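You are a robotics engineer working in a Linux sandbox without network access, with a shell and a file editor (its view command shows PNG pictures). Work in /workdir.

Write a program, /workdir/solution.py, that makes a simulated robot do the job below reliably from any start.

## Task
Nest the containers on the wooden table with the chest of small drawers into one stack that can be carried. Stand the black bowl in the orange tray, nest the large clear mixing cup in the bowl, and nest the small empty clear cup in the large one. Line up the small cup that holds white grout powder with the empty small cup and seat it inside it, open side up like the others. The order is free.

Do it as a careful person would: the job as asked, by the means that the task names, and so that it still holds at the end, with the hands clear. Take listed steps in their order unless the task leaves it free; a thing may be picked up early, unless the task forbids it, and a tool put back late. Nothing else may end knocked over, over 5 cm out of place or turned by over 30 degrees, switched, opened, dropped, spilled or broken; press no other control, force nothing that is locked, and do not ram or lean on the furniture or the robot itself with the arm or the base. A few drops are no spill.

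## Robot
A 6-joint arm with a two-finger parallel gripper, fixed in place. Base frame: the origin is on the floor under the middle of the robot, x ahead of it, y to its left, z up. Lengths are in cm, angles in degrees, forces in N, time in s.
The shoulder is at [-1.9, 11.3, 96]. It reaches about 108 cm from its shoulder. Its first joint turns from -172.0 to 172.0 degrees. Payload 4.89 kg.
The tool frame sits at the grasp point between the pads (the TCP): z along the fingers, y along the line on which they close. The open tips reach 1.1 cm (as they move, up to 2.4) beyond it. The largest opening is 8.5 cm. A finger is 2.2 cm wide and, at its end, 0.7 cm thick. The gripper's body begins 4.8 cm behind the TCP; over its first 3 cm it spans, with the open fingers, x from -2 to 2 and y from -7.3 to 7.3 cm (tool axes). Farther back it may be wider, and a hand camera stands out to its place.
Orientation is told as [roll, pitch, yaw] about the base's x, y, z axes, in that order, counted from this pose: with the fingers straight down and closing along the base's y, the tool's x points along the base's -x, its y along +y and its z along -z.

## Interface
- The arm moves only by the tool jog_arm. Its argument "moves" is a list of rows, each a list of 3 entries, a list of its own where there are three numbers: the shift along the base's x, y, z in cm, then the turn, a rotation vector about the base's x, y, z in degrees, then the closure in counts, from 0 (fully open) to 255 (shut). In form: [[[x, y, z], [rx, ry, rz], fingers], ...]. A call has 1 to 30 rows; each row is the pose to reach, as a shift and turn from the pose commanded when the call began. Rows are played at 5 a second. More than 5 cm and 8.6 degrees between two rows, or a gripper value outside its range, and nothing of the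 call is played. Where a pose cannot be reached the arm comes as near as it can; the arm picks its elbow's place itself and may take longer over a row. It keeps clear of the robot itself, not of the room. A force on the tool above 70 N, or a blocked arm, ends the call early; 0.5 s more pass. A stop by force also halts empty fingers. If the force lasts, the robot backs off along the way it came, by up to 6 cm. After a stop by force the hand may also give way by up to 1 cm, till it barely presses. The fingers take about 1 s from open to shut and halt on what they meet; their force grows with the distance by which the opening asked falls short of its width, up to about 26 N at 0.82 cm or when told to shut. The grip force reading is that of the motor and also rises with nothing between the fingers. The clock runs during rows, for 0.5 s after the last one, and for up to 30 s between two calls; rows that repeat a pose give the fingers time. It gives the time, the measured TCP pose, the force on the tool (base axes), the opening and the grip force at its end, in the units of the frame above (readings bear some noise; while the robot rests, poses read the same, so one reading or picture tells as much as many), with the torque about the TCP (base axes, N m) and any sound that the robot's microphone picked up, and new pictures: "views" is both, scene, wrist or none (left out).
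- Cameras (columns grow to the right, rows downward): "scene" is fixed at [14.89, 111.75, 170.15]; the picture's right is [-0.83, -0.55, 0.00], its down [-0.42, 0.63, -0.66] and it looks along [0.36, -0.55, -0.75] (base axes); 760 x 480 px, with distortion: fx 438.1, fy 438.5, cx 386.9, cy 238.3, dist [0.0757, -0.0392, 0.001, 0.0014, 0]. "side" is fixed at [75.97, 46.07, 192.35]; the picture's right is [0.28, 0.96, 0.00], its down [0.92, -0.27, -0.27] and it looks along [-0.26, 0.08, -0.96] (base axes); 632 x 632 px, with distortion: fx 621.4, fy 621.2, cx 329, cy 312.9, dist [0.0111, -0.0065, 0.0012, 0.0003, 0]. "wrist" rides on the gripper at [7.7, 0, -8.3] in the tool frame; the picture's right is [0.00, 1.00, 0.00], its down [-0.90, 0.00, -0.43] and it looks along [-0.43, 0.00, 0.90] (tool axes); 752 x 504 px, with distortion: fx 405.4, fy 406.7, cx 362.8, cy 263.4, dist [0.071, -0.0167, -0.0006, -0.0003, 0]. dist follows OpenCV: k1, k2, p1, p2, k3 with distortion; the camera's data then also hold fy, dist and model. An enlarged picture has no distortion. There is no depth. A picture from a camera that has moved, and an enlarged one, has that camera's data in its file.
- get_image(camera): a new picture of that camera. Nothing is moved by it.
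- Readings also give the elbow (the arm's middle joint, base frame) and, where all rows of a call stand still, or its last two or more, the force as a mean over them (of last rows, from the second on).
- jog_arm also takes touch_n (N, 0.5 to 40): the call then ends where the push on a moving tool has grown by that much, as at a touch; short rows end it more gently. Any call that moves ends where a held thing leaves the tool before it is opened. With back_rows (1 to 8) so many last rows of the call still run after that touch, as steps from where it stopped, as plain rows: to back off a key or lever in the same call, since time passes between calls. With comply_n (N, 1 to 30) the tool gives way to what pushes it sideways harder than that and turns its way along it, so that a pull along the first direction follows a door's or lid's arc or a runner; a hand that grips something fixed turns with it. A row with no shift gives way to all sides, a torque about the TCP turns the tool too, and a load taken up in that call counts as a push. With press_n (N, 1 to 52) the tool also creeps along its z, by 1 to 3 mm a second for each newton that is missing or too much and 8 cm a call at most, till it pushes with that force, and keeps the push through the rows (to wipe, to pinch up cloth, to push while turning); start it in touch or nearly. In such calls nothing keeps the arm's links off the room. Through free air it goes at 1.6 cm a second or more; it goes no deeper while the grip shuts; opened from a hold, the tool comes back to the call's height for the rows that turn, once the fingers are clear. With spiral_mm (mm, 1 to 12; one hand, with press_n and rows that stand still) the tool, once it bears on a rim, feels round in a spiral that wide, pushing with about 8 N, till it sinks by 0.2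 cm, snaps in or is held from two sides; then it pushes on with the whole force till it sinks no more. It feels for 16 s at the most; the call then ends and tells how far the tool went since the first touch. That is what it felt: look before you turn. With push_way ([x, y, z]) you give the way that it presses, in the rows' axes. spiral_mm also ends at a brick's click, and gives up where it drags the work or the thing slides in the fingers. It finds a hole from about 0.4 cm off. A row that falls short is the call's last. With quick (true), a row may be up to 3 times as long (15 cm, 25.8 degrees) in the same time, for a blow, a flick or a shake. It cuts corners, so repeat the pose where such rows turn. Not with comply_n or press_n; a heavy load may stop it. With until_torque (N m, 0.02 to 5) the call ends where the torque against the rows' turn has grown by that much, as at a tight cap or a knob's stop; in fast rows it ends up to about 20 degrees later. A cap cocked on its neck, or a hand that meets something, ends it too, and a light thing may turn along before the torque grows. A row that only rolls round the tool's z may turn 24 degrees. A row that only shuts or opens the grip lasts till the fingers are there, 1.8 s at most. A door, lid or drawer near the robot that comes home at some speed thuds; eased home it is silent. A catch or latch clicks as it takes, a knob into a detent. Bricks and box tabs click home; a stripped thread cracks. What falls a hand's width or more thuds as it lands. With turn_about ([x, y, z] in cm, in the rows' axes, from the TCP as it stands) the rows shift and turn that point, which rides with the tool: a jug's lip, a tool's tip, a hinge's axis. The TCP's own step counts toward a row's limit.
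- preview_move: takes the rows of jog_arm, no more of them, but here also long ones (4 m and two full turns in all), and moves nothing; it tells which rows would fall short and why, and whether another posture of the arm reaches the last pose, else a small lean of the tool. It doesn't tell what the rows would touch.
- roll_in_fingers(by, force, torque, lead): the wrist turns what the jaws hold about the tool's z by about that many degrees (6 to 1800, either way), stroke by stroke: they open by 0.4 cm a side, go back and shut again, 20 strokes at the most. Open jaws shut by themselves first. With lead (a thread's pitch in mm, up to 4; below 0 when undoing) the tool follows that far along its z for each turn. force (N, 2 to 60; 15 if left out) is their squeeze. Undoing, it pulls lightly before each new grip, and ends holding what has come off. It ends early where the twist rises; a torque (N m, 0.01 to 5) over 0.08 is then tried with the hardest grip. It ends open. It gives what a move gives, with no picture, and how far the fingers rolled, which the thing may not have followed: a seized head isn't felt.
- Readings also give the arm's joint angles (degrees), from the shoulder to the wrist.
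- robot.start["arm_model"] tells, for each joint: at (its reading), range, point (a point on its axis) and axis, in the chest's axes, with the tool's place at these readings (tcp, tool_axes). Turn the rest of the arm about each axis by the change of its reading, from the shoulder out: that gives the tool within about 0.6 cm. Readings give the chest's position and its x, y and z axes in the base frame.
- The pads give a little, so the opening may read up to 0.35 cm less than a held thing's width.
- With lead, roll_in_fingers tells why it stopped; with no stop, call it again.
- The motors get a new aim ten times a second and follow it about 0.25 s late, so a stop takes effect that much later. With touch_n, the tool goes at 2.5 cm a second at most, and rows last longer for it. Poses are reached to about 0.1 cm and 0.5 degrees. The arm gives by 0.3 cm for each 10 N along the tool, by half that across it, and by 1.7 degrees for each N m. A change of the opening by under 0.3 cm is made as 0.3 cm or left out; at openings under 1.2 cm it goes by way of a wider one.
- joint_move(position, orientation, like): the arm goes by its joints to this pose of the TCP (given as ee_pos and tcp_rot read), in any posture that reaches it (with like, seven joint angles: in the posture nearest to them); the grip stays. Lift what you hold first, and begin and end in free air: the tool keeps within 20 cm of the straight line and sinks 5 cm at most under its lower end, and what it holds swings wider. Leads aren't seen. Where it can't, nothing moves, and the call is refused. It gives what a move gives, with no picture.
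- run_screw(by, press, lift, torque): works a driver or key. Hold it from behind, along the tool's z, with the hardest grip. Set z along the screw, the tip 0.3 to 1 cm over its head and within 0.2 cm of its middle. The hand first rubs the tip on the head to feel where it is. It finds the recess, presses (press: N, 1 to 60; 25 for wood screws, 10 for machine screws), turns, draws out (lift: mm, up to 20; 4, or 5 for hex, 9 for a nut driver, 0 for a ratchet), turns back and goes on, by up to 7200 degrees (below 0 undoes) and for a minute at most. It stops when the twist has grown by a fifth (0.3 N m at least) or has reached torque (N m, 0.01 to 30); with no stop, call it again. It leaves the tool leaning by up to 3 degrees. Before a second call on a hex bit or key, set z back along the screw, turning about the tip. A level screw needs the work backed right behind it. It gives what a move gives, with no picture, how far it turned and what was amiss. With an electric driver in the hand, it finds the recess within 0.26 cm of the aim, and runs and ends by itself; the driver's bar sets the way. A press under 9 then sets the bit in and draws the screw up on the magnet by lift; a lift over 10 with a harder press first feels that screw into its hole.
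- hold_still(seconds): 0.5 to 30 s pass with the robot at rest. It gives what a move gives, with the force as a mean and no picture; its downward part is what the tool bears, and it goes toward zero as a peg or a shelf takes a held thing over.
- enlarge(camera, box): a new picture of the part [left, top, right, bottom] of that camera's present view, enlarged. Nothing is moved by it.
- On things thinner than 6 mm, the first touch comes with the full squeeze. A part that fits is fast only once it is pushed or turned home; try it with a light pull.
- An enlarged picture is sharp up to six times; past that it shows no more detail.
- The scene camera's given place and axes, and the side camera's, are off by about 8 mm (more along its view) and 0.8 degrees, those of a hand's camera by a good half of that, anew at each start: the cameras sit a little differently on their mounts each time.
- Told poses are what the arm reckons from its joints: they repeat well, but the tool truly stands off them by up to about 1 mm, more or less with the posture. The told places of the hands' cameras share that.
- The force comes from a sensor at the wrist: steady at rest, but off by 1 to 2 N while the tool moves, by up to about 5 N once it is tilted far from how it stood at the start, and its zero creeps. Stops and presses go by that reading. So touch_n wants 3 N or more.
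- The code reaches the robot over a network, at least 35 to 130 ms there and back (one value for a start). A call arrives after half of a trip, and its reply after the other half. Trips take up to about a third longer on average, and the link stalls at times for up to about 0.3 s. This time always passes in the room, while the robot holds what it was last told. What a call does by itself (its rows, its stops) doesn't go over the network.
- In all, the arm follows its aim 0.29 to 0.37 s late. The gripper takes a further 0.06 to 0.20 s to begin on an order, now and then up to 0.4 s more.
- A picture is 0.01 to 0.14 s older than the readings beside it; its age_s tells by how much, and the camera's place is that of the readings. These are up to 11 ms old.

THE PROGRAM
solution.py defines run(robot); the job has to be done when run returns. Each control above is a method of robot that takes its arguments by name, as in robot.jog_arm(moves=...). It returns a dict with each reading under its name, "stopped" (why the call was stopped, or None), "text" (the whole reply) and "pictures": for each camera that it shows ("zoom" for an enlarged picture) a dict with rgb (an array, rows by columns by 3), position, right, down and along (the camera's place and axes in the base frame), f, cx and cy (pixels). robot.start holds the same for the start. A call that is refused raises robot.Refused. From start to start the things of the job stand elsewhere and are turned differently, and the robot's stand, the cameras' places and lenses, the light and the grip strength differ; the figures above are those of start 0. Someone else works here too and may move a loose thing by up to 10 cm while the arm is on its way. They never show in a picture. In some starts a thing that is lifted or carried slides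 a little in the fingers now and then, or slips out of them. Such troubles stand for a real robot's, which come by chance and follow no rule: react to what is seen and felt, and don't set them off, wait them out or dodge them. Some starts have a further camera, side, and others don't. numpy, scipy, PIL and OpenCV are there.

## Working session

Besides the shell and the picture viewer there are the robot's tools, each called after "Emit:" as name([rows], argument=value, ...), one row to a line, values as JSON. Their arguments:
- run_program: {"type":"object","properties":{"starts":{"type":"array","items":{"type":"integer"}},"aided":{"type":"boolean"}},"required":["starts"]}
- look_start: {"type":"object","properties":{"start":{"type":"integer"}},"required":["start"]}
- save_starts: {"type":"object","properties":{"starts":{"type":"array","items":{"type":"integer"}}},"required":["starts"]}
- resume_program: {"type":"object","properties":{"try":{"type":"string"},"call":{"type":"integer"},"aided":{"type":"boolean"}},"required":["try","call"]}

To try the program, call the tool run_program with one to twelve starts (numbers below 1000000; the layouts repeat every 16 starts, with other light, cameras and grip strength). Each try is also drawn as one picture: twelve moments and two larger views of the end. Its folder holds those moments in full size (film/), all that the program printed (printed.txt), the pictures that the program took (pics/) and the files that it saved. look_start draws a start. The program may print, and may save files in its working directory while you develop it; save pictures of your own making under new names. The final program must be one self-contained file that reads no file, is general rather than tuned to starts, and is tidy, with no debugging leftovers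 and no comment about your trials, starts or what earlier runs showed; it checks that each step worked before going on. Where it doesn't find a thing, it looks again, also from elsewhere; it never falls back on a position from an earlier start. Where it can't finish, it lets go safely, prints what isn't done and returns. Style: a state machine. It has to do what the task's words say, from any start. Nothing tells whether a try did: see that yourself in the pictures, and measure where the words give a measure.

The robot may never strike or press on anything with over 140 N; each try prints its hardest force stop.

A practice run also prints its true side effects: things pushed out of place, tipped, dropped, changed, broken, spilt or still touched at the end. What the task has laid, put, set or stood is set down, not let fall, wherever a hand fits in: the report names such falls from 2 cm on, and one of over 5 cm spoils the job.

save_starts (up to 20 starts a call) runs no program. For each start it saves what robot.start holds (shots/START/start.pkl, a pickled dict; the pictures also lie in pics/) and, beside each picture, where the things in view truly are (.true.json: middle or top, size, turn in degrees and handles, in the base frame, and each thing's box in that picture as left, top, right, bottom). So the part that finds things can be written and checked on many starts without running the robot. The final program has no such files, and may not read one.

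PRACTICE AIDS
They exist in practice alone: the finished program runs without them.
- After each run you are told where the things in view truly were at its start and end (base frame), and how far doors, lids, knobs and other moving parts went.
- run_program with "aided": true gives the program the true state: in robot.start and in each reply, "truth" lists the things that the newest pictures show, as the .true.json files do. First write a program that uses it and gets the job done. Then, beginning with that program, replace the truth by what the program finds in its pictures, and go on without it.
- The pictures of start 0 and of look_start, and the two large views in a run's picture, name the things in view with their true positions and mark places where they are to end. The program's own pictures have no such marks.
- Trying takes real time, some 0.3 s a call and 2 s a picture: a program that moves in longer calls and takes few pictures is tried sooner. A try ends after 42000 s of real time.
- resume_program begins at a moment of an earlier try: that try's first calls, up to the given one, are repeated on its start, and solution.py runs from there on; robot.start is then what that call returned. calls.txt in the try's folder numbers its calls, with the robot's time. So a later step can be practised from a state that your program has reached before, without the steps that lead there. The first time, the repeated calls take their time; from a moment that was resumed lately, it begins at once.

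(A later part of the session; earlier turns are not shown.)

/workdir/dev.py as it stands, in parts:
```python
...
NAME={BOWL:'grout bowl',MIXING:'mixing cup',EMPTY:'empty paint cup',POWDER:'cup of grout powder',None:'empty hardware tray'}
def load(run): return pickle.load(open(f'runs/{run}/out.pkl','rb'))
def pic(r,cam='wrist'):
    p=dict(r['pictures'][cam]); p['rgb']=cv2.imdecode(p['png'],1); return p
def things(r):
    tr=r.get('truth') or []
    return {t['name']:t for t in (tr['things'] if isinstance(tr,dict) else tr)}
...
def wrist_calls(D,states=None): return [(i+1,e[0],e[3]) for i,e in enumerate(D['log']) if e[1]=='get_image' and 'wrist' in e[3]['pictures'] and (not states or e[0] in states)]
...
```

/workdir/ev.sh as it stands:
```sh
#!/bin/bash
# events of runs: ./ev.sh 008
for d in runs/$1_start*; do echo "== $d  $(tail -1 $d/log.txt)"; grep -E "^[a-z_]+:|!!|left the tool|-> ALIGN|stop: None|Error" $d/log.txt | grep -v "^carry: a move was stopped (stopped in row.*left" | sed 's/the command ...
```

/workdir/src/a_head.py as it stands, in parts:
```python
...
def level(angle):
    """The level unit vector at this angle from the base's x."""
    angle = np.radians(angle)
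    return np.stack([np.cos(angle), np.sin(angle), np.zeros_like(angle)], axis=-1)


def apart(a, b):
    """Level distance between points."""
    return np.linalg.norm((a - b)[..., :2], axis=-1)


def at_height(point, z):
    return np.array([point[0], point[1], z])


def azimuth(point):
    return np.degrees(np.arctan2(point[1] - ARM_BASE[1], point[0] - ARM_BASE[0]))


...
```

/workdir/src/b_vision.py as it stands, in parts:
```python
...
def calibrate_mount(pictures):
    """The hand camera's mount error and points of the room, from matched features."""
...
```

Emit:
run_program(starts=[1,5,10,11], aided=true)

```text
start 1: the program ran to its end; ended at 257 s after 136 calls; force stops 0; side effects: none; picture: runs/015_start1/film.png
truly, at the start (base frame, cm): grout bowl middle [47.7, 74.8, 91.8], turned -64.0 degrees; empty hardware tray middle [37.7, 92.2, 89.2], turned -42.0 degrees; mixing cup middle [65.2, 59.8, 93.0], turned -75.0 degrees; empty paint cup middle [72.3, 49.7, 92.0], turned -45.0 degrees; cup of grout powder middle [80.1, 43.0, 92.0], turned -45.0 degrees
truly, at the end (base frame, cm): grout bowl middle [37.5, 92.2, 92.2], turned -54.0 degrees; empty hardware tray middle [37.7, 92.1, 89.2], turned -42.0 degrees; mixing cup middle [37.2, 92.1, 93.8], turned -40.0 degrees; empty paint cup middle [37.8, 92.2, 93.2], turned 0.0 degrees; cup of grout powder middle [37.8, 92.2, 97.4], turned -3.0 degrees
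truly, parts that move: old hardware drawer slides from 0 (shut) to 160 (open) mm: 0 at the start, 0 to 0 on the way, 0 at the end; tees drawer slides from 0 (shut) to 160 (open) mm: 0 at the start, 0 to 0 on the way, 0 at the end; yellow nuts drawer slides from 0 (shut) to 160 (open) mm: 0 at the start, 0 to 0 on the way, 0 at the end; braces drawer slides from 0 (shut) to 160 (open) mm: 0 at the start, 0 to 0 on the way, 0 at the end; dowels drawer slides from 0 (shut) to 160 (open) mm: 0 at the start, 0 to 0 on the way, 0 at the end; red nuts drawer slides from 0 (shut) to 160 (open) mm: 0 at the start, 0 to 0 on the way, 0 at the end; brass hinges drawer slides from 0 (shut) to 160 (open) mm: 0 at the start, 0 to 0 on the way, 0 at the end; crimp rings drawer slides from 0 (shut) to 160 (open) mm: 0 at the start, 0 to 0 on the way, 0 at the end
Done: all containers are nested in one stack.

start 5: the program ran to its end; ended at 306 s after 173 calls; force stops 0; side effects: none; picture: runs/015_start5/film.png
truly, at the start (base frame, cm): grout bowl middle [58.2, 69.0, 91.8], turned -150.0 degrees; empty hardware tray middle [42.0, 79.3, 89.2], turned -128.0 degrees; mixing cup middle [75.9, 55.6, 93.0], turned -147.0 degrees; empty paint cup middle [80.9, 43.2, 92.0], turned 151.0 degrees; cup of grout powder middle [87.1, 35.9, 92.0], turned -45.0 degrees
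truly, at the end (base frame, cm): grout bowl middle [41.9, 78.8, 92.2], turned -141.0 degrees; empty hardware tray middle [42.1, 79.3, 89.2], turned -128.0 degrees; mixing cup middle [42.0, 80.0, 93.8], turned -91.0 degrees; empty paint cup middle [42.3, 80.1, 93.2], turned -161.0 degrees; cup of grout powder middle [42.3, 80.1, 97.5], turned -8.0 degrees
truly, parts that move: old hardware drawer slides from 0 (shut) to 160 (open) mm: 0 at the start, 0 to 0 on the way, 0 at the end; yellow nuts drawer slides from 0 (shut) to 160 (open) mm: 0 at the start, 0 to 0 on the way, 0 at the end; tees drawer slides from 0 (shut) to 160 (open) mm: 0 at the start, 0 to 0 on the way, 0 at the end; elbows drawer slides from 0 (shut) to 160 (open) mm: 0 at the start, 0 to 0 on the way, 0 at the end; braces drawer slides from 0 (shut) to 160 (open) mm: 0 at the start, 0 to 0 on the way, 0 at the end; red nuts drawer slides from 0 (shut) to 160 (open) mm: 0 at the start, 0 to 0 on the way, 0 at the end; brass hinges drawer slides from 0 (shut) to 160 (open) mm: 0 at the start, 0 to 0 on the way, 0 at the end; dowels drawer slides from 0 (shut) to 160 (open) mm: 0 at the start, 0 to 0 on the way, 0 at the end
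Done: all containers are nested in one stack.

start 10: the program ran to its end; ended at 275 s after 156 calls; force stops 0; side effects: none; picture: runs/015_start10/film.png
truly, at the start (base frame, cm): grout bowl middle [52.4, 64.4, 91.8], turned 93.0 degrees; empty hardware tray middle [34.0, 81.8, 89.2], turned -114.0 degrees; mixing cup middle [60.3, 47.6, 93.0], turned -45.0 degrees; empty paint cup middle [70.8, 41.7, 92.0], turned -23.0 degrees; cup of grout powder middle [76.5, 32.4, 92.0], turned -45.0 degrees
truly, at the end (base frame, cm): grout bowl middle [33.9, 81.8, 92.2], turned 111.0 degrees; empty hardware tray middle [34.1, 81.7, 89.2], turned -114.0 degrees; mixing cup middle [33.6, 81.8, 93.8], turned -18.0 degrees; empty paint cup middle [34.2, 81.7, 93.2], turned 11.0 degrees; cup of grout powder middle [34.2, 81.7, 97.6], turned 0.0 degrees
truly, parts that move: old hardware drawer slides from 0 (shut) to 160 (open) mm: 0 at the start, 0 to 0 on the way, 0 at the end; yellow nuts drawer slides from 0 (shut) to 160 (open) mm: 0 at the start, 0 to 0 on the way, 0 at the end; elbows drawer slides from 0 (shut) to 160 (open) mm: 0 at the start, 0 to 0 on the way, 0 at the end; tees drawer slides from 0 (shut) to 160 (open) mm: 0 at the start, 0 to 0 on the way, 0 at the end; red nuts drawer slides from 0 (shut) to 160 (open) mm: 0 at the start, 0 to 0 on the way, 0 at the end; nickel hinges drawer slides from 0 (shut) to 160 (open) mm: 0 at the start, 0 to 0 on the way, 0 at the end; braces drawer slides from 0 (shut) to 160 (open) mm: 0 at the start, 0 to 0 on the way, 0 at the end; catches drawer slides from 0 (shut) to 160 (open) mm: 0 at the start, 0 to 0 on the way, 0 at the end
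Done: all containers are nested in one stack.

start 11: the program ran to its end; ended at 240 s after 136 calls; force stops 0; side effects: none; picture: runs/015_start11/film.png
truly, at the start (base frame, cm): grout bowl middle [49.0, 66.0, 91.8], turned -45.0 degrees; empty hardware tray middle [38.8, 82.5, 89.2], turned 161.0 degrees; mixing cup middle [60.3, 54.7, 93.0], turned -45.0 degrees; empty paint cup middle [72.9, 51.0, 92.0], turned 70.0 degrees; cup of grout powder middle [76.6, 39.4, 92.0], turned -45.0 degrees
truly, at the end (base frame, cm): grout bowl middle [38.9, 82.6, 92.2], turned -31.0 degrees; empty hardware tray middle [38.8, 82.5, 89.2], turned 161.0 degrees; mixing cup middle [39.3, 82.6, 93.8], turned -30.0 degrees; empty paint cup middle [39.7, 82.5, 93.2], turned 94.0 degrees; cup of grout powder middle [39.7, 82.5, 97.5], turned -8.0 degrees
truly, parts that move: old hardware drawer slides from 0 (shut) to 160 (open) mm: 0 at the start, 0 to 0 on the way, 0 at the end; yellow nuts drawer slides from 0 (shut) to 160 (open) mm: 0 at the start, 0 to 0 on the way, 0 at the end; tees drawer slides from 0 (shut) to 160 (open) mm: 0 at the start, 0 to 0 on the way, 0 at the end; catches drawer slides from 0 (shut) to 160 (open) mm: 0 at the start, 0 to 0 on the way, 0 at the end; elbows drawer slides from 0 (shut) to 160 (open) mm: 0 at the start, 0 to 0 on the way, 0 at the end; nickel hinges drawer slides from 0 (shut) to 160 (open) mm: 0 at the start, 0 to 0 on the way, 0 at the end; braces drawer slides from 0 (shut) to 160 (open) mm: 0 at the start, 0 to 0 on the way, 0 at the end; red nuts drawer slides from 0 (shut) to 160 (open) mm: 0 at the start, 0 to 0 on the way, 0 at the end
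Done: all containers are nested in one stack.
```

```bash
cd /workdir && ./ev.sh 015 12; sed -n '/GRASP  (call [4-9][0-9]/,$p' runs/015_start5/log.txt | sed 's/stopped in row \([0-9]*\):.*got/row \1/; s/; the commanded pose.*//' | cut -c1-170 | head -110; for d in runs/015_*; do grep -E -e '->.*small|Grip' $d/log.txt | cut -c1-150; done
```

```text
== runs/015_start1  Done: all containers are nested in one stack.
== runs/015_start10  Done: all containers are nested in one stack.
carry: the cup of powder has slid in the fingers
== runs/015_start11  Done: all containers are nested in one stack.
== runs/015_start5  Done: all containers are nested in one stack.
   !! moved grout bowl [58.2, 69.0, 91.8] -> [60.5, 73.7, 91.8] tilt 0 call 23
grasp: the black bowl has moved
carry: the stack has moved
   !! moved mixing cup [41.7, 79.1, 94.0] -> [41.3, 79.1, 98.9] tilt 1 call 139
   !! moved empty paint cup [42.5, 79.0, 93.5] -> [42.0, 79.1, 98.4] tilt 1 call 139
   !! moved mixing cup [41.3, 79.1, 98.9] -> [42.0, 80.0, 93.8] tilt 0 call 140
   !! moved empty paint cup [42.0, 79.1, 98.4] -> [42.2, 80.1, 93.2] tilt 0 call 140
GRASP  (call 58, t=104)
    again black bowl sup 0.64 foot [60.89 73.98 88.04] tilt 0.0 | err [-0.01 -0.02 0.04] true tilt 0 shift 0.08
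    again black bowl sup 0.47 foot [60.88 73.93 88.04] tilt 0.0 | err [-0.02 -0.07 0.04] true tilt 0 shift 0.05
    Grip(side=1, tilt=30, swing=3, final_swing=3) width 0.53 force 19.6
CARRY  (call 65, t=116)
    held black bowl sup 0.52 foot [61.45 74.62 90.83] tilt 5.4 | err [0.06 0.02 -0.29] true tilt 4 in tool [-3.33 4.93 7.78] w 0.48
    held black bowl sup 0.51 foot [60.94 73.98 90.97] tilt 0.4 | err [0.13 0.06 -0.33] true tilt 2 in tool [-3.22 4.92 7.87] w 0.48
    held black bowl sup 0.52 foot [60.98 73.92 92.53] tilt 0.3 | err [0.17 0.12 -0.37] true tilt 2 in tool [-3.22 4.96 7.97] w 0.48
    held black bowl sup 0.53 foot [55.13 75.64 92.50] tilt 0.8 | err [0.28 0.13 -0.50] true tilt 2 in tool [-3.17 5.02 8.06] w 0.48
    host tray sup 0.74 foot [42.14 79.22 88.04] tilt 0.0 | err [0.14 -0.08 0.09] true tilt 0
ALIGN  (call 73, t=123)
    held black bowl sup 0.54 foot [41.96 79.37 92.51] tilt 1.6 | err [0.09 0.17 -0.49] true tilt 3 in tool [-3.10 4.88 8.10] w 0.48
    host tray sup 0.32 foot [42.19 79.06 88.04] tilt 0.0 | err [0.19 -0.24 0.09] true tilt 0
LOWER  (call 77, t=129)
   call 79 stop: row 13  [-0.10 -1.90 0.70]
    -> RELEASE foot-seat [0.03 0.08 -0.21] black bowl sup 0.54 foot [42.10 79.30 88.23] tilt 0.4 | err [0.17 0.19 -0.57] true tilt 4
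RELEASE  (call 79, t=135)
CHECK_STACK  (call 81, t=140)
    tray sup 0.42 foot [42.30 78.84 88.04] tilt 0.0 | err [0.20 -0.46 0.09] true tilt 0
    black bowl sup 0.86 foot [41.85 78.83 88.35] tilt 0.0 | err [0.05 0.03 -0.05] true tilt 0
LOCATE  (call 85, t=145)
    large cup sup 0.69 foot [76.00 55.58 88.04] tilt 0.0 | err [0.10 -0.02 0.04] true tilt 0
GRASP  (call 87, t=149)
    again large cup sup 0.45 foot [75.98 55.58 88.04] tilt 0.0 | err [0.08 -0.02 0.04] true tilt 0 shift 0.01
    again large cup sup 0.52 foot [75.97 55.53 88.04] tilt 0.0 | err [0.07 -0.07 0.04] true tilt 0 shift 0.05
    Grip(side=1, tilt=30, swing=3, final_swing=3) width 0.79 force 21.1
CARRY  (call 94, t=161)
    held large cup sup 0.56 foot [75.91 55.81 91.09] tilt 0.5 | err [-0.01 -0.02 -0.01] true tilt 1 in tool [-4.28 3.62 7.71] w 0.79
    held large cup sup 0.53 foot [63.41 64.96 91.09] tilt 0.4 | err [-0.02 -0.05 -0.01] true tilt 1 in tool [-4.22 3.55 7.69] w 0.79
    held large cup sup 0.53 foot [63.47 64.83 97.95] tilt 0.5 | err [-0.04 -0.03 0.05] true tilt 1 in tool [-4.26 3.55 7.67] w 0.79
    held large cup sup 0.54 foot [50.98 72.88 97.86] tilt 0.6 | err [-0.07 -0.04 0.06] true tilt 0 in tool [-4.27 3.53 7.68] w 0.79
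    host black bowl sup 0.50 foot [41.82 78.77 88.35] tilt 0.0 | err [0.02 -0.03 -0.05] true tilt 0
ALIGN  (call 102, t=172)
    held large cup sup 0.56 foot [41.98 78.84 97.87] tilt 0.7 | err [0.01 -0.06 -0.13] true tilt 1 in tool [-4.26 3.62 7.83] w 0.79
    host black bowl sup 0.47 foot [41.86 78.85 88.35] tilt 0.0 | err [0.06 0.05 -0.05] true tilt 0
LOWER  (call 106, t=178)
   call 108 stop: row 12  [0.20 -1.00 0.90]
    -> RELEASE foot-seat [-0.06 -0.01 0.03] large cup sup 0.56 foot [41.79 78.82 88.78] tilt 0.2 | err [-0.11 -0.16 -0.12] true tilt 2
RELEASE  (call 108, t=186)
CHECK_STACK  (call 110, t=191)
    tray sup 0.36 foot [42.27 79.34 88.04] tilt 0.0 | err [0.17 0.04 0.09] true tilt 0
    black bowl sup 0.83 foot [41.84 78.83 88.38] tilt 0.0 | err [0.04 0.03 -0.02] true tilt 0
    large cup sup 0.77 foot [41.92 79.24 88.83] tilt 0.0 | err [0.02 0.04 0.03] true tilt 0
LOCATE  (call 114, t=195)
    small empty cup sup 0.64 foot [81.01 43.22 88.04] tilt 0.0 | err [0.11 0.02 0.04] true tilt 0
GRASP  (call 116, t=201)
    again small empty cup sup 0.42 foot [80.95 43.24 88.04] tilt 0.0 | err [0.05 0.04 0.04] true tilt 0 shift 0.06
    again small empty cup sup 0.43 foot [80.93 43.21 88.04] tilt 0.0 | err [0.03 0.01 0.04] true tilt 0 shift 0.04
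    Grip(side=1, tilt=30, swing=3, final_swing=3) width 0.77 force 21.4
CARRY  (call 123, t=212)
    held small empty cup sup 0.47 foot [80.91 43.31 91.13] tilt 1.2 | err [0.03 -0.07 0.02] true tilt 2 in tool [-3.62 2.71 7.27] w 0.77
    held small empty cup sup 0.50 foot [62.41 65.99 91.03] tilt 0.7 | err [0.09 0.05 -0.07] true tilt 0 in tool [-3.52 2.72 7.35] w 0.77
    held small empty cup sup 0.49 foot [62.26 65.92 100.83] tilt 0.4 | err [-0.03 -0.05 -0.07] true tilt 1 in tool [-3.59 2.74 7.32] w 0.77
    held small empty cup sup 0.48 foot [50.56 73.76 100.78] tilt 0.8 | err [0.01 -0.01 -0.02] true tilt 1 in tool [-3.57 2.72 7.30] w 0.77
    host black bowl sup 0.57 foot [41.87 78.82 88.38] tilt 0.0 | err [0.07 0.02 -0.02] true tilt 0
ALIGN  (call 131, t=225)
    held small empty cup sup 0.54 foot [42.66 79.24 100.85] tilt 1.0 | err [-0.01 0.02 -0.05] true tilt 1 in tool [-3.61 2.75 7.30] w 0.77
    host black bowl sup 0.50 foot [41.86 78.82 88.38] tilt 0.0 | err [0.06 0.02 -0.02] true tilt 0
LOWER  (call 135, t=230)
   call 137 stop: row 6  [0.30 -1.10 0.70]
    -> RELEASE foot-seat [0.02 0.06 0.82] small empty cup sup 0.54 foot [42.59 79.28 90.05] tilt 0.4 | err [-0.00 -0.04 -0.05] true tilt 0
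RELEASE  (call 137, t=238)
   !! moved mixing cup [41.7, 79.1, 94.0] -> [41.3, 79.1, 98.9] tilt 1 call 139
   !! moved empty paint cup [42.5, 79.0, 93.5] -> [42.0, 79.1, 98.4] tilt 1 call 139
CHECK_STACK  (call 139, t=243)
   !! moved mixing cup [41.3, 79.1, 98.9] -> [42.0, 80.0, 93.8] tilt 0 call 140
   !! moved empty paint cup [42.0, 79.1, 98.4] -> [42.2, 80.1, 93.2] tilt 0 call 140
    tray sup 0.38 foot [41.95 78.79 88.04] tilt 0.0 | err [-0.15 -0.51 0.09] true tilt 0
    black bowl sup 0.82 foot [41.92 78.81 88.34] tilt 0.0 | err [0.02 0.01 -0.06] true tilt 0
    large cup sup 0.75 foot [42.03 79.98 88.86] tilt 0.0 | err [0.03 -0.02 0.06] true tilt 0
    small empty cup sup 0.68 foot [42.26 80.05 89.24] tilt 0.0 | err [0.06 -0.05 0.04] true tilt 0
LOCATE  (call 143, t=247)
    cup of powder sup 0.74 foot [87.18 35.87 88.04] tilt 0.0 | err [0.08 -0.03 0.04] true tilt 0
GRASP  (call 145, t=253)
    again cup of powder sup 0.66 foot [87.15 35.88 88.04] tilt 0.0 | err [0.05 -0.02 0.04] true tilt 0 shift 0.03
    again cup of powder sup 0.57 foot [87.16 35.91 88.04] tilt 0.0 | err [0.06 0.01 0.04] true tilt 0 shift 0.03
    Grip(side=0, tilt=30, swing=3, final_swing=3) width 7.27 force 20.9
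CARRY  (call 152, t=264)
    held cup of powder sup 0.56 foot [87.19 36.03 90.95] tilt 1.1 | err [0.06 0.06 -0.05] true tilt 0 in tool [-3.51 -0.11 6.74] w 7.27
    held cup of powder sup 0.64 foot [62.59 66.23 91.19] tilt 3.5 | err [0.05 -0.03 -0.12] true tilt 4 in tool [-3.16 0.25 6.72] w 7.15
    held cup of powder sup 0.56 foot [62.15 66.14 101.00] tilt 0.5 | err [0.01 -0.05 -0.00] true tilt 1 in tool [-3.09 0.27 6.70] w 7.15
    held cup of powder sup 0.52 foot [50.25 74.38 100.80] tilt 1.1 | err [-0.00 -0.07 -0.10] true tilt 0 in tool [-3.15 0.35 6.67] w 7.15
    host black bowl sup 0.42 foot [41.88 78.79 88.34] tilt 0.0 | err [-0.02 -0.01 -0.06] true tilt 0
ALIGN  (call 160, t=278)
    held cup of powder sup 0.62 foot [42.18 80.08 100.91] tilt 0.9 | err [0.03 0.03 0.01] true tilt 1 in tool [-3.13 0.31 6.62] w 7.15
    host black bowl sup 0.60 foot [41.90 78.80 88.34] tilt 0.0 | err [0.00 0.00 -0.06] true tilt 0
LOWER  (call 164, t=284)
   call 166 stop: row 12  [0.60 -0.70 0.80]
    -> RELEASE foot-seat [0.01 -0.04 -0.13] cup of powder sup 0.62 foot [42.26 80.01 93.41] tilt 0.2 | err [-0.04 0.00 0.01] true tilt 1
RELEASE  (call 166, t=293)
CHECK_STACK  (call 168, t=298)
    tray sup 0.37 foot [42.27 79.33 88.04] tilt 0.0 | err [0.17 0.03 0.09] true tilt 0
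    black bowl sup 0.80 foot [41.94 78.80 88.40] tilt 0.0 | err [0.04 0.00 -0.00] true tilt 0
    large cup sup 0.68 foot [42.08 79.99 88.85] tilt 0.0 | err [0.08 -0.01 0.05] true tilt 0
    small empty cup sup 0.69 foot [42.30 80.01 89.23] tilt 0.0 | err [-0.00 -0.09 0.03] true tilt 0
    cup of powder sup 0.69 foot [42.30 80.01 93.53] tilt 0.0 | err [-0.00 -0.09 0.03] true tilt 1
RETREAT  (call 172, t=302)
Done: all containers are nested in one stack.
    Grip(side=1, tilt=30, swing=3, final_swing=3) width 0.59 force 20.9
    Grip(side=1, tilt=30, swing=3, final_swing=15) width 0.81 force 21.1
    Grip(side=1, tilt=30, swing=3, final_swing=15) width 0.7 force 21.7
    -> RELEASE foot-seat [-0.04 -0.02 0.92] small empty cup sup 0.45 foot [38.14 92.39 90.28] tilt 0.3 | err [-0.06 0.01 0.18] true tilt 2
    Grip(side=0, tilt=34, swing=3, final_swing=3) width 7.18 force 21.9
    Grip(side=1, tilt=30, swing=3, final_swing=3) width 0.76 force 32.0
    Grip(side=1, tilt=30, swing=3, final_swing=3) width 0.8 force 31.5
    Grip(side=1, tilt=30, swing=3, final_swing=3) width 0.76 force 31.5
    -> RELEASE foot-seat [-0.02 -0.02 0.84] small empty cup sup 0.53 foot [34.42 81.83 90.08] tilt 0.4 | err [0.02 -0.05 -0.12] true tilt 1
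    Grip(side=0, tilt=30, swing=3, final_swing=3) width 7.28 force 31.6
    Grip(side=0, tilt=30, swing=3, final_swing=3) width 7.24 force 31.9
    Grip(side=1, tilt=30, swing=3, final_swing=3) width 0.53 force 23.6
    Grip(side=1, tilt=30, swing=3, final_swing=3) width 0.84 force 24.7
    Grip(side=1, tilt=30, swing=3, final_swing=3) width 0.73 force 24.8
    -> RELEASE foot-seat [-0.02 -0.02 1.03] small empty cup sup 0.47 foot [39.64 82.62 90.21] tilt 0.2 | err [-0.06 0.01 0.01] true tilt 2
    Grip(side=0, tilt=30, swing=3, final_swing=3) width 7.15 force 19.1
    Grip(side=-1, tilt=30, swing=3, final_swing=3) width 0.55 force 19.9
    Grip(side=1, tilt=30, swing=3, final_swing=3) width 0.53 force 19.6
    Grip(side=1, tilt=30, swing=3, final_swing=3) width 0.79 force 21.1
    Grip(side=1, tilt=30, swing=3, final_swing=3) width 0.77 force 21.4
    -> RELEASE foot-seat [0.02 0.06 0.82] small empty cup sup 0.54 foot [42.59 79.28 90.05] tilt 0.4 | err [-0.00 -0.04 -0.05] true tilt 0
    Grip(side=0, tilt=30, swing=3, final_swing=3) width 7.27 force 20.9
```

```bash
cd /workdir && sed -n '/^GRASP  (call [23][0-9]/,/^GRASP  (call 58/p' runs/015_start5/log.txt | sed 's/stopped in row \([0-9]*\):.*got/row \1/; s/; the commanded pose.*//' | cut -c1-170 | tail -24; echo; grep -B9 -A6 'has slid' runs/015_start10/log.txt | cut -c1-170; python3 dev.py 015_start5 38 52 carry align
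```

```text
CHECK_STACK  (call 24, t=53)
    tray sup 0.95 foot [42.06 79.25 88.04] tilt 0.0 | err [0.06 -0.05 0.09] true tilt 0
LOCATE  (call 26, t=56)
    black bowl sup 0.72 foot [60.51 73.64 88.04] tilt 0.0 | err [0.01 -0.06 0.04] true tilt 0
LOCATE  (call 28, t=59)
    black bowl sup 0.73 foot [60.52 73.64 88.04] tilt 0.0 | err [0.02 -0.06 0.04] true tilt 0
GRASP  (call 30, t=61)
    again black bowl sup 0.61 foot [60.56 73.58 88.04] tilt 0.0 | err [0.06 -0.12 0.04] true tilt 0 shift 0.07
    again black bowl sup 0.48 foot [60.55 73.57 88.04] tilt 0.0 | err [0.05 -0.13 0.04] true tilt 0 shift 0.02
    Grip(side=-1, tilt=30, swing=3, final_swing=3) width 0.55 force 19.9
CARRY  (call 37, t=72)
    held black bowl sup 0.49 foot [60.63 73.71 91.04] tilt 1.1 | err [-0.02 -0.05 -0.06] true tilt 1 in tool [-3.77 -4.84 7.27] w 0.55
    held black bowl sup 0.50 foot [60.42 73.66 90.98] tilt 0.9 | err [-0.02 0.07 -0.22] true tilt 1 in tool [-3.79 -4.98 7.39] w 0.55
    held black bowl sup 0.51 foot [60.54 73.48 92.60] tilt 0.6 | err [-0.05 0.02 -0.10] true tilt 0 in tool [-3.83 -4.98 7.29] w 0.55
    held black bowl sup 0.50 foot [54.82 75.23 92.60] tilt 0.9 | err [-0.03 -0.05 -0.10] true tilt 1 in tool [-3.92 -4.99 7.18] w 0.55
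    host tray sup 0.07 foot [42.12 79.50 88.04] tilt 0.0 | err [0.12 0.20 0.09] true tilt 0
carry: the stack has moved
RECOVER  (call 45, t=80)
   call 48 stop: row 20  [1.80 -1.20 -0.20]
CHECK_STACK  (call 50, t=93)
    tray sup 0.95 foot [42.07 79.22 88.04] tilt 0.0 | err [0.07 -0.08 0.09] true tilt 0
LOCATE  (call 56, t=101)
    black bowl sup 0.72 foot [60.95 73.93 88.04] tilt 0.0 | err [0.05 -0.07 0.04] true tilt 0
GRASP  (call 58, t=104)

LOCATE  (call 106, t=188)
    cup of powder sup 0.65 foot [76.49 32.37 87.97] tilt 0.0 | err [-0.01 -0.03 -0.03] true tilt 0
GRASP  (call 108, t=194)
    again cup of powder sup 0.61 foot [76.52 32.37 87.97] tilt 0.0 | err [0.02 -0.03 -0.03] true tilt 0 shift 0.03
    again cup of powder sup 0.54 foot [76.52 32.43 87.97] tilt 0.0 | err [0.02 0.03 -0.03] true tilt 0 shift 0.06
    Grip(side=0, tilt=30, swing=3, final_swing=3) width 7.28 force 31.6
CARRY  (call 115, t=204)
    held cup of powder sup 0.58 foot [76.54 32.36 90.93] tilt 0.2 | err [-0.07 0.07 -0.07] true tilt 0 in tool [-3.61 -0.02 6.61] w 7.28
    held cup of powder sup 0.67 foot [53.94 67.55 90.15] tilt 0.7 | err [-0.11 -0.05 -0.15] true tilt 1 in tool [-4.11 -0.01 7.30] w 7.28
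carry: the cup of powder has slid in the fingers
RECOVER  (call 119, t=212)
   call 120 stop: stopped in row 10: the force on the tool changed by as much as was asked; the commanded pose now lies on the row's line, as far along as the tool got  [
CHECK_STACK  (call 122, t=220)
    tray sup 0.36 foot [34.12 82.05 87.97] tilt 0.0 | err [0.02 0.35 0.02] true tilt 0
    black bowl sup 0.86 foot [33.83 81.76 88.35] tilt 0.0 | err [-0.07 -0.04 -0.05] true tilt 0
    large cup sup 0.76 foot [33.45 81.82 88.83] tilt 0.0 | err [-0.05 0.02 0.03] true tilt 0
```

View /tmp/m.png

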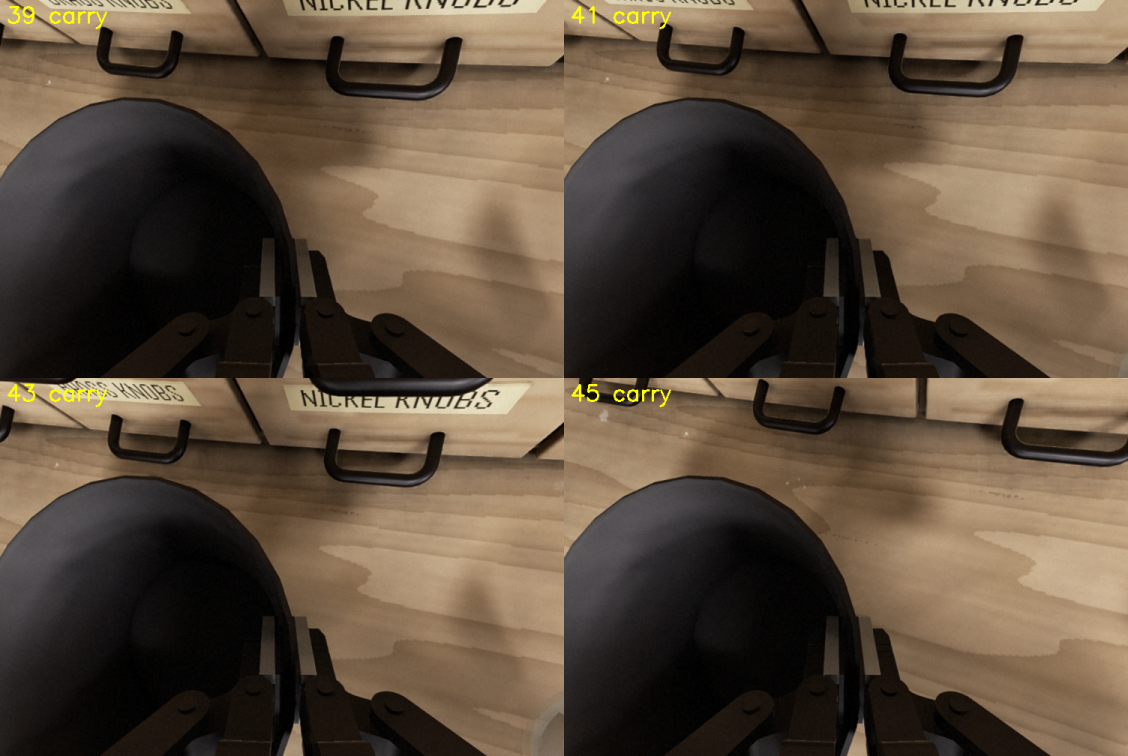

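```bash
cd /workdir && cat > t11.py <<'E'
from dev import *
import glob
from multiprocessing import Pool
n=np.array([1,1,0])/2**.5
def front(points,near):
    points=points[(apart(points,near)<55)&(points[:,2]>near[2]+2)&(points[:,2]<near[2]+40)]
    best=[]
    for angle in np.arange(azimuth(near)-60,azimuth(near)+60,1.0):
        d=(points-near)@level(angle)
        close=np.abs(d-np.arange(5,45,0.25)[:,None])<0.6
        i=close.sum(1).argmax(); best.append((close[i].sum(),angle,np.median(d[close[i]])))
    return max(best),len(points),points
def one(d):
    D=load(d[5:]); W=wrist_calls(D,['calibrate'])[:6]
    T={}
    for c,s,r in W: T.update(things(r))
    h=np.median([np.array(t['handles'][0])@n for k,t in T.items() if 'drawer' in k])
    mount,pts=calibrate_mount([pic(r) for _,_,r in W])
    tray=at_height(T[NAME[None]]['centre'],D['table'])
    (cnt,ang,off),N,P=front(pts,tray)
    d2=(P-tray)@level(ang)
    second=max((np.abs(d2-x)<0.6).sum() for x in np.arange(5,45,.25) if abs(x-off)>5)
    return '%s N %d cnt %d second %d angle %.0f  front-handle %.1f'%(d[5:],N,cnt,second,ang,(tray+off*level(ang))@n-h)
if __name__=='__main__':
    with Pool(4) as p: print('\n'.join(p.map(one,sorted(glob.glob('runs/00[89]_start*')))))
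E
OMP_NUM_THREADS=1 python3 t11.py; grep -h '!! moved' runs/*/log.txt runs/00[5-8]*/printed.txt | grep 'tilt 0' | sort -u | cut -c1-120; echo; grep -h -A2 '^ALIGN' runs/009*/log.txt runs/01[35]*/log.txt | grep 'host.*tray' | awk '{print $(NF-14),$(NF-13),$(NF-12)}' | tr '\n' ';'
```

```text
008_start0 N 410 cnt 351 second 1 angle 45  front-handle 2.6
008_start1 N 343 cnt 278 second 1 angle 45  front-handle 2.8
008_start13 N 427 cnt 375 second 2 angle 45  front-handle 2.6
008_start2 N 404 cnt 348 second 4 angle 46  front-handle 2.5
009_start10 N 416 cnt 368 second 3 angle 45  front-handle 2.7
009_start11 N 398 cnt 341 second 1 angle 45  front-handle 2.6
009_start12 N 432 cnt 356 second 3 angle 45  front-handle 2.6
009_start14 N 337 cnt 294 second 4 angle 46  front-handle 2.4
009_start15 N 302 cnt 241 second 2 angle 45  front-handle 2.6
009_start3 N 354 cnt 305 second 14 angle 45  front-handle 2.8
009_start4 N 481 cnt 430 second 1 angle 45  front-handle 2.6
009_start5 N 420 cnt 355 second 2 angle 45  front-handle 2.9
009_start6 N 329 cnt 287 second 1 angle 45  front-handle 2.9
009_start7 N 496 cnt 430 second 1 angle 45  front-handle 2.8
009_start8 N 515 cnt 461 second 2 angle 45  front-handle 2.7
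009_start9 N 487 cnt 425 second 1 angle 45  front-handle 2.9
   !! moved cup of grout powder [40.5, 88.2, 98.1] -> [41.5, 88.4, 93.2] tilt 0 call 122
   !! moved empty paint cup [42.0, 79.1, 98.4] -> [42.2, 80.1, 93.2] tilt 0 call 140
   !! moved empty paint cup [53.0, 63.4, 92.0] -> [56.9, 57.2, 92.0] tilt 0 call 115
   !! moved empty paint cup [57.4, 65.0, 92.0] -> [49.6, 70.0, 92.0] tilt 0 call 110
   !! moved empty paint cup [70.8, 41.7, 92.0] -> [64.6, 49.1, 92.0] tilt 0 call 77
   !! moved empty paint cup [84.6, 47.9, 92.0] -> [78.9, 48.4, 92.0] tilt 0 call 77
   !! moved grout bowl [50.4, 69.8, 91.8] -> [55.6, 75.3, 91.8] tilt 0 call 23
   !! moved grout bowl [58.2, 69.0, 91.8] -> [60.5, 73.7, 91.8] tilt 0 call 23
   !! moved grout bowl [58.2, 69.0, 91.8] -> [62.1, 60.1, 91.8] tilt 0 call 23
   !! moved grout bowl [61.0, 70.9, 91.8] -> [59.4, 79.6, 91.8] tilt 0 call 23
   !! moved mixing cup [40.8, 88.3, 98.7] -> [41.2, 87.8, 93.8] tilt 0 call 122
   !! moved mixing cup [41.3, 79.1, 98.9] -> [42.0, 80.0, 93.8] tilt 0 call 140
   !! moved mixing cup [60.3, 54.7, 93.0] -> [54.9, 59.4, 93.0] tilt 0 call 50

0.33 foot [34.09;0.29 foot [39.00;0.29 foot [36.25;0.28 foot [42.37;0.30 foot [38.34;0.36 foot [32.45;0.34 foot [41.91;0.32 foot [41.75;0.30 foot [33.11;0.27 foot [34.10;0.36 foot [42.89;0.30 foot [32.00;0.32 foot [37.58;0.31 foot [34.05;0.27 foot [38.65;0.32 foot [41.64;0.33 foot [37.79;0.34 foot [34.22;0.20 foot [38.89;0.32 foot [42.19;
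```

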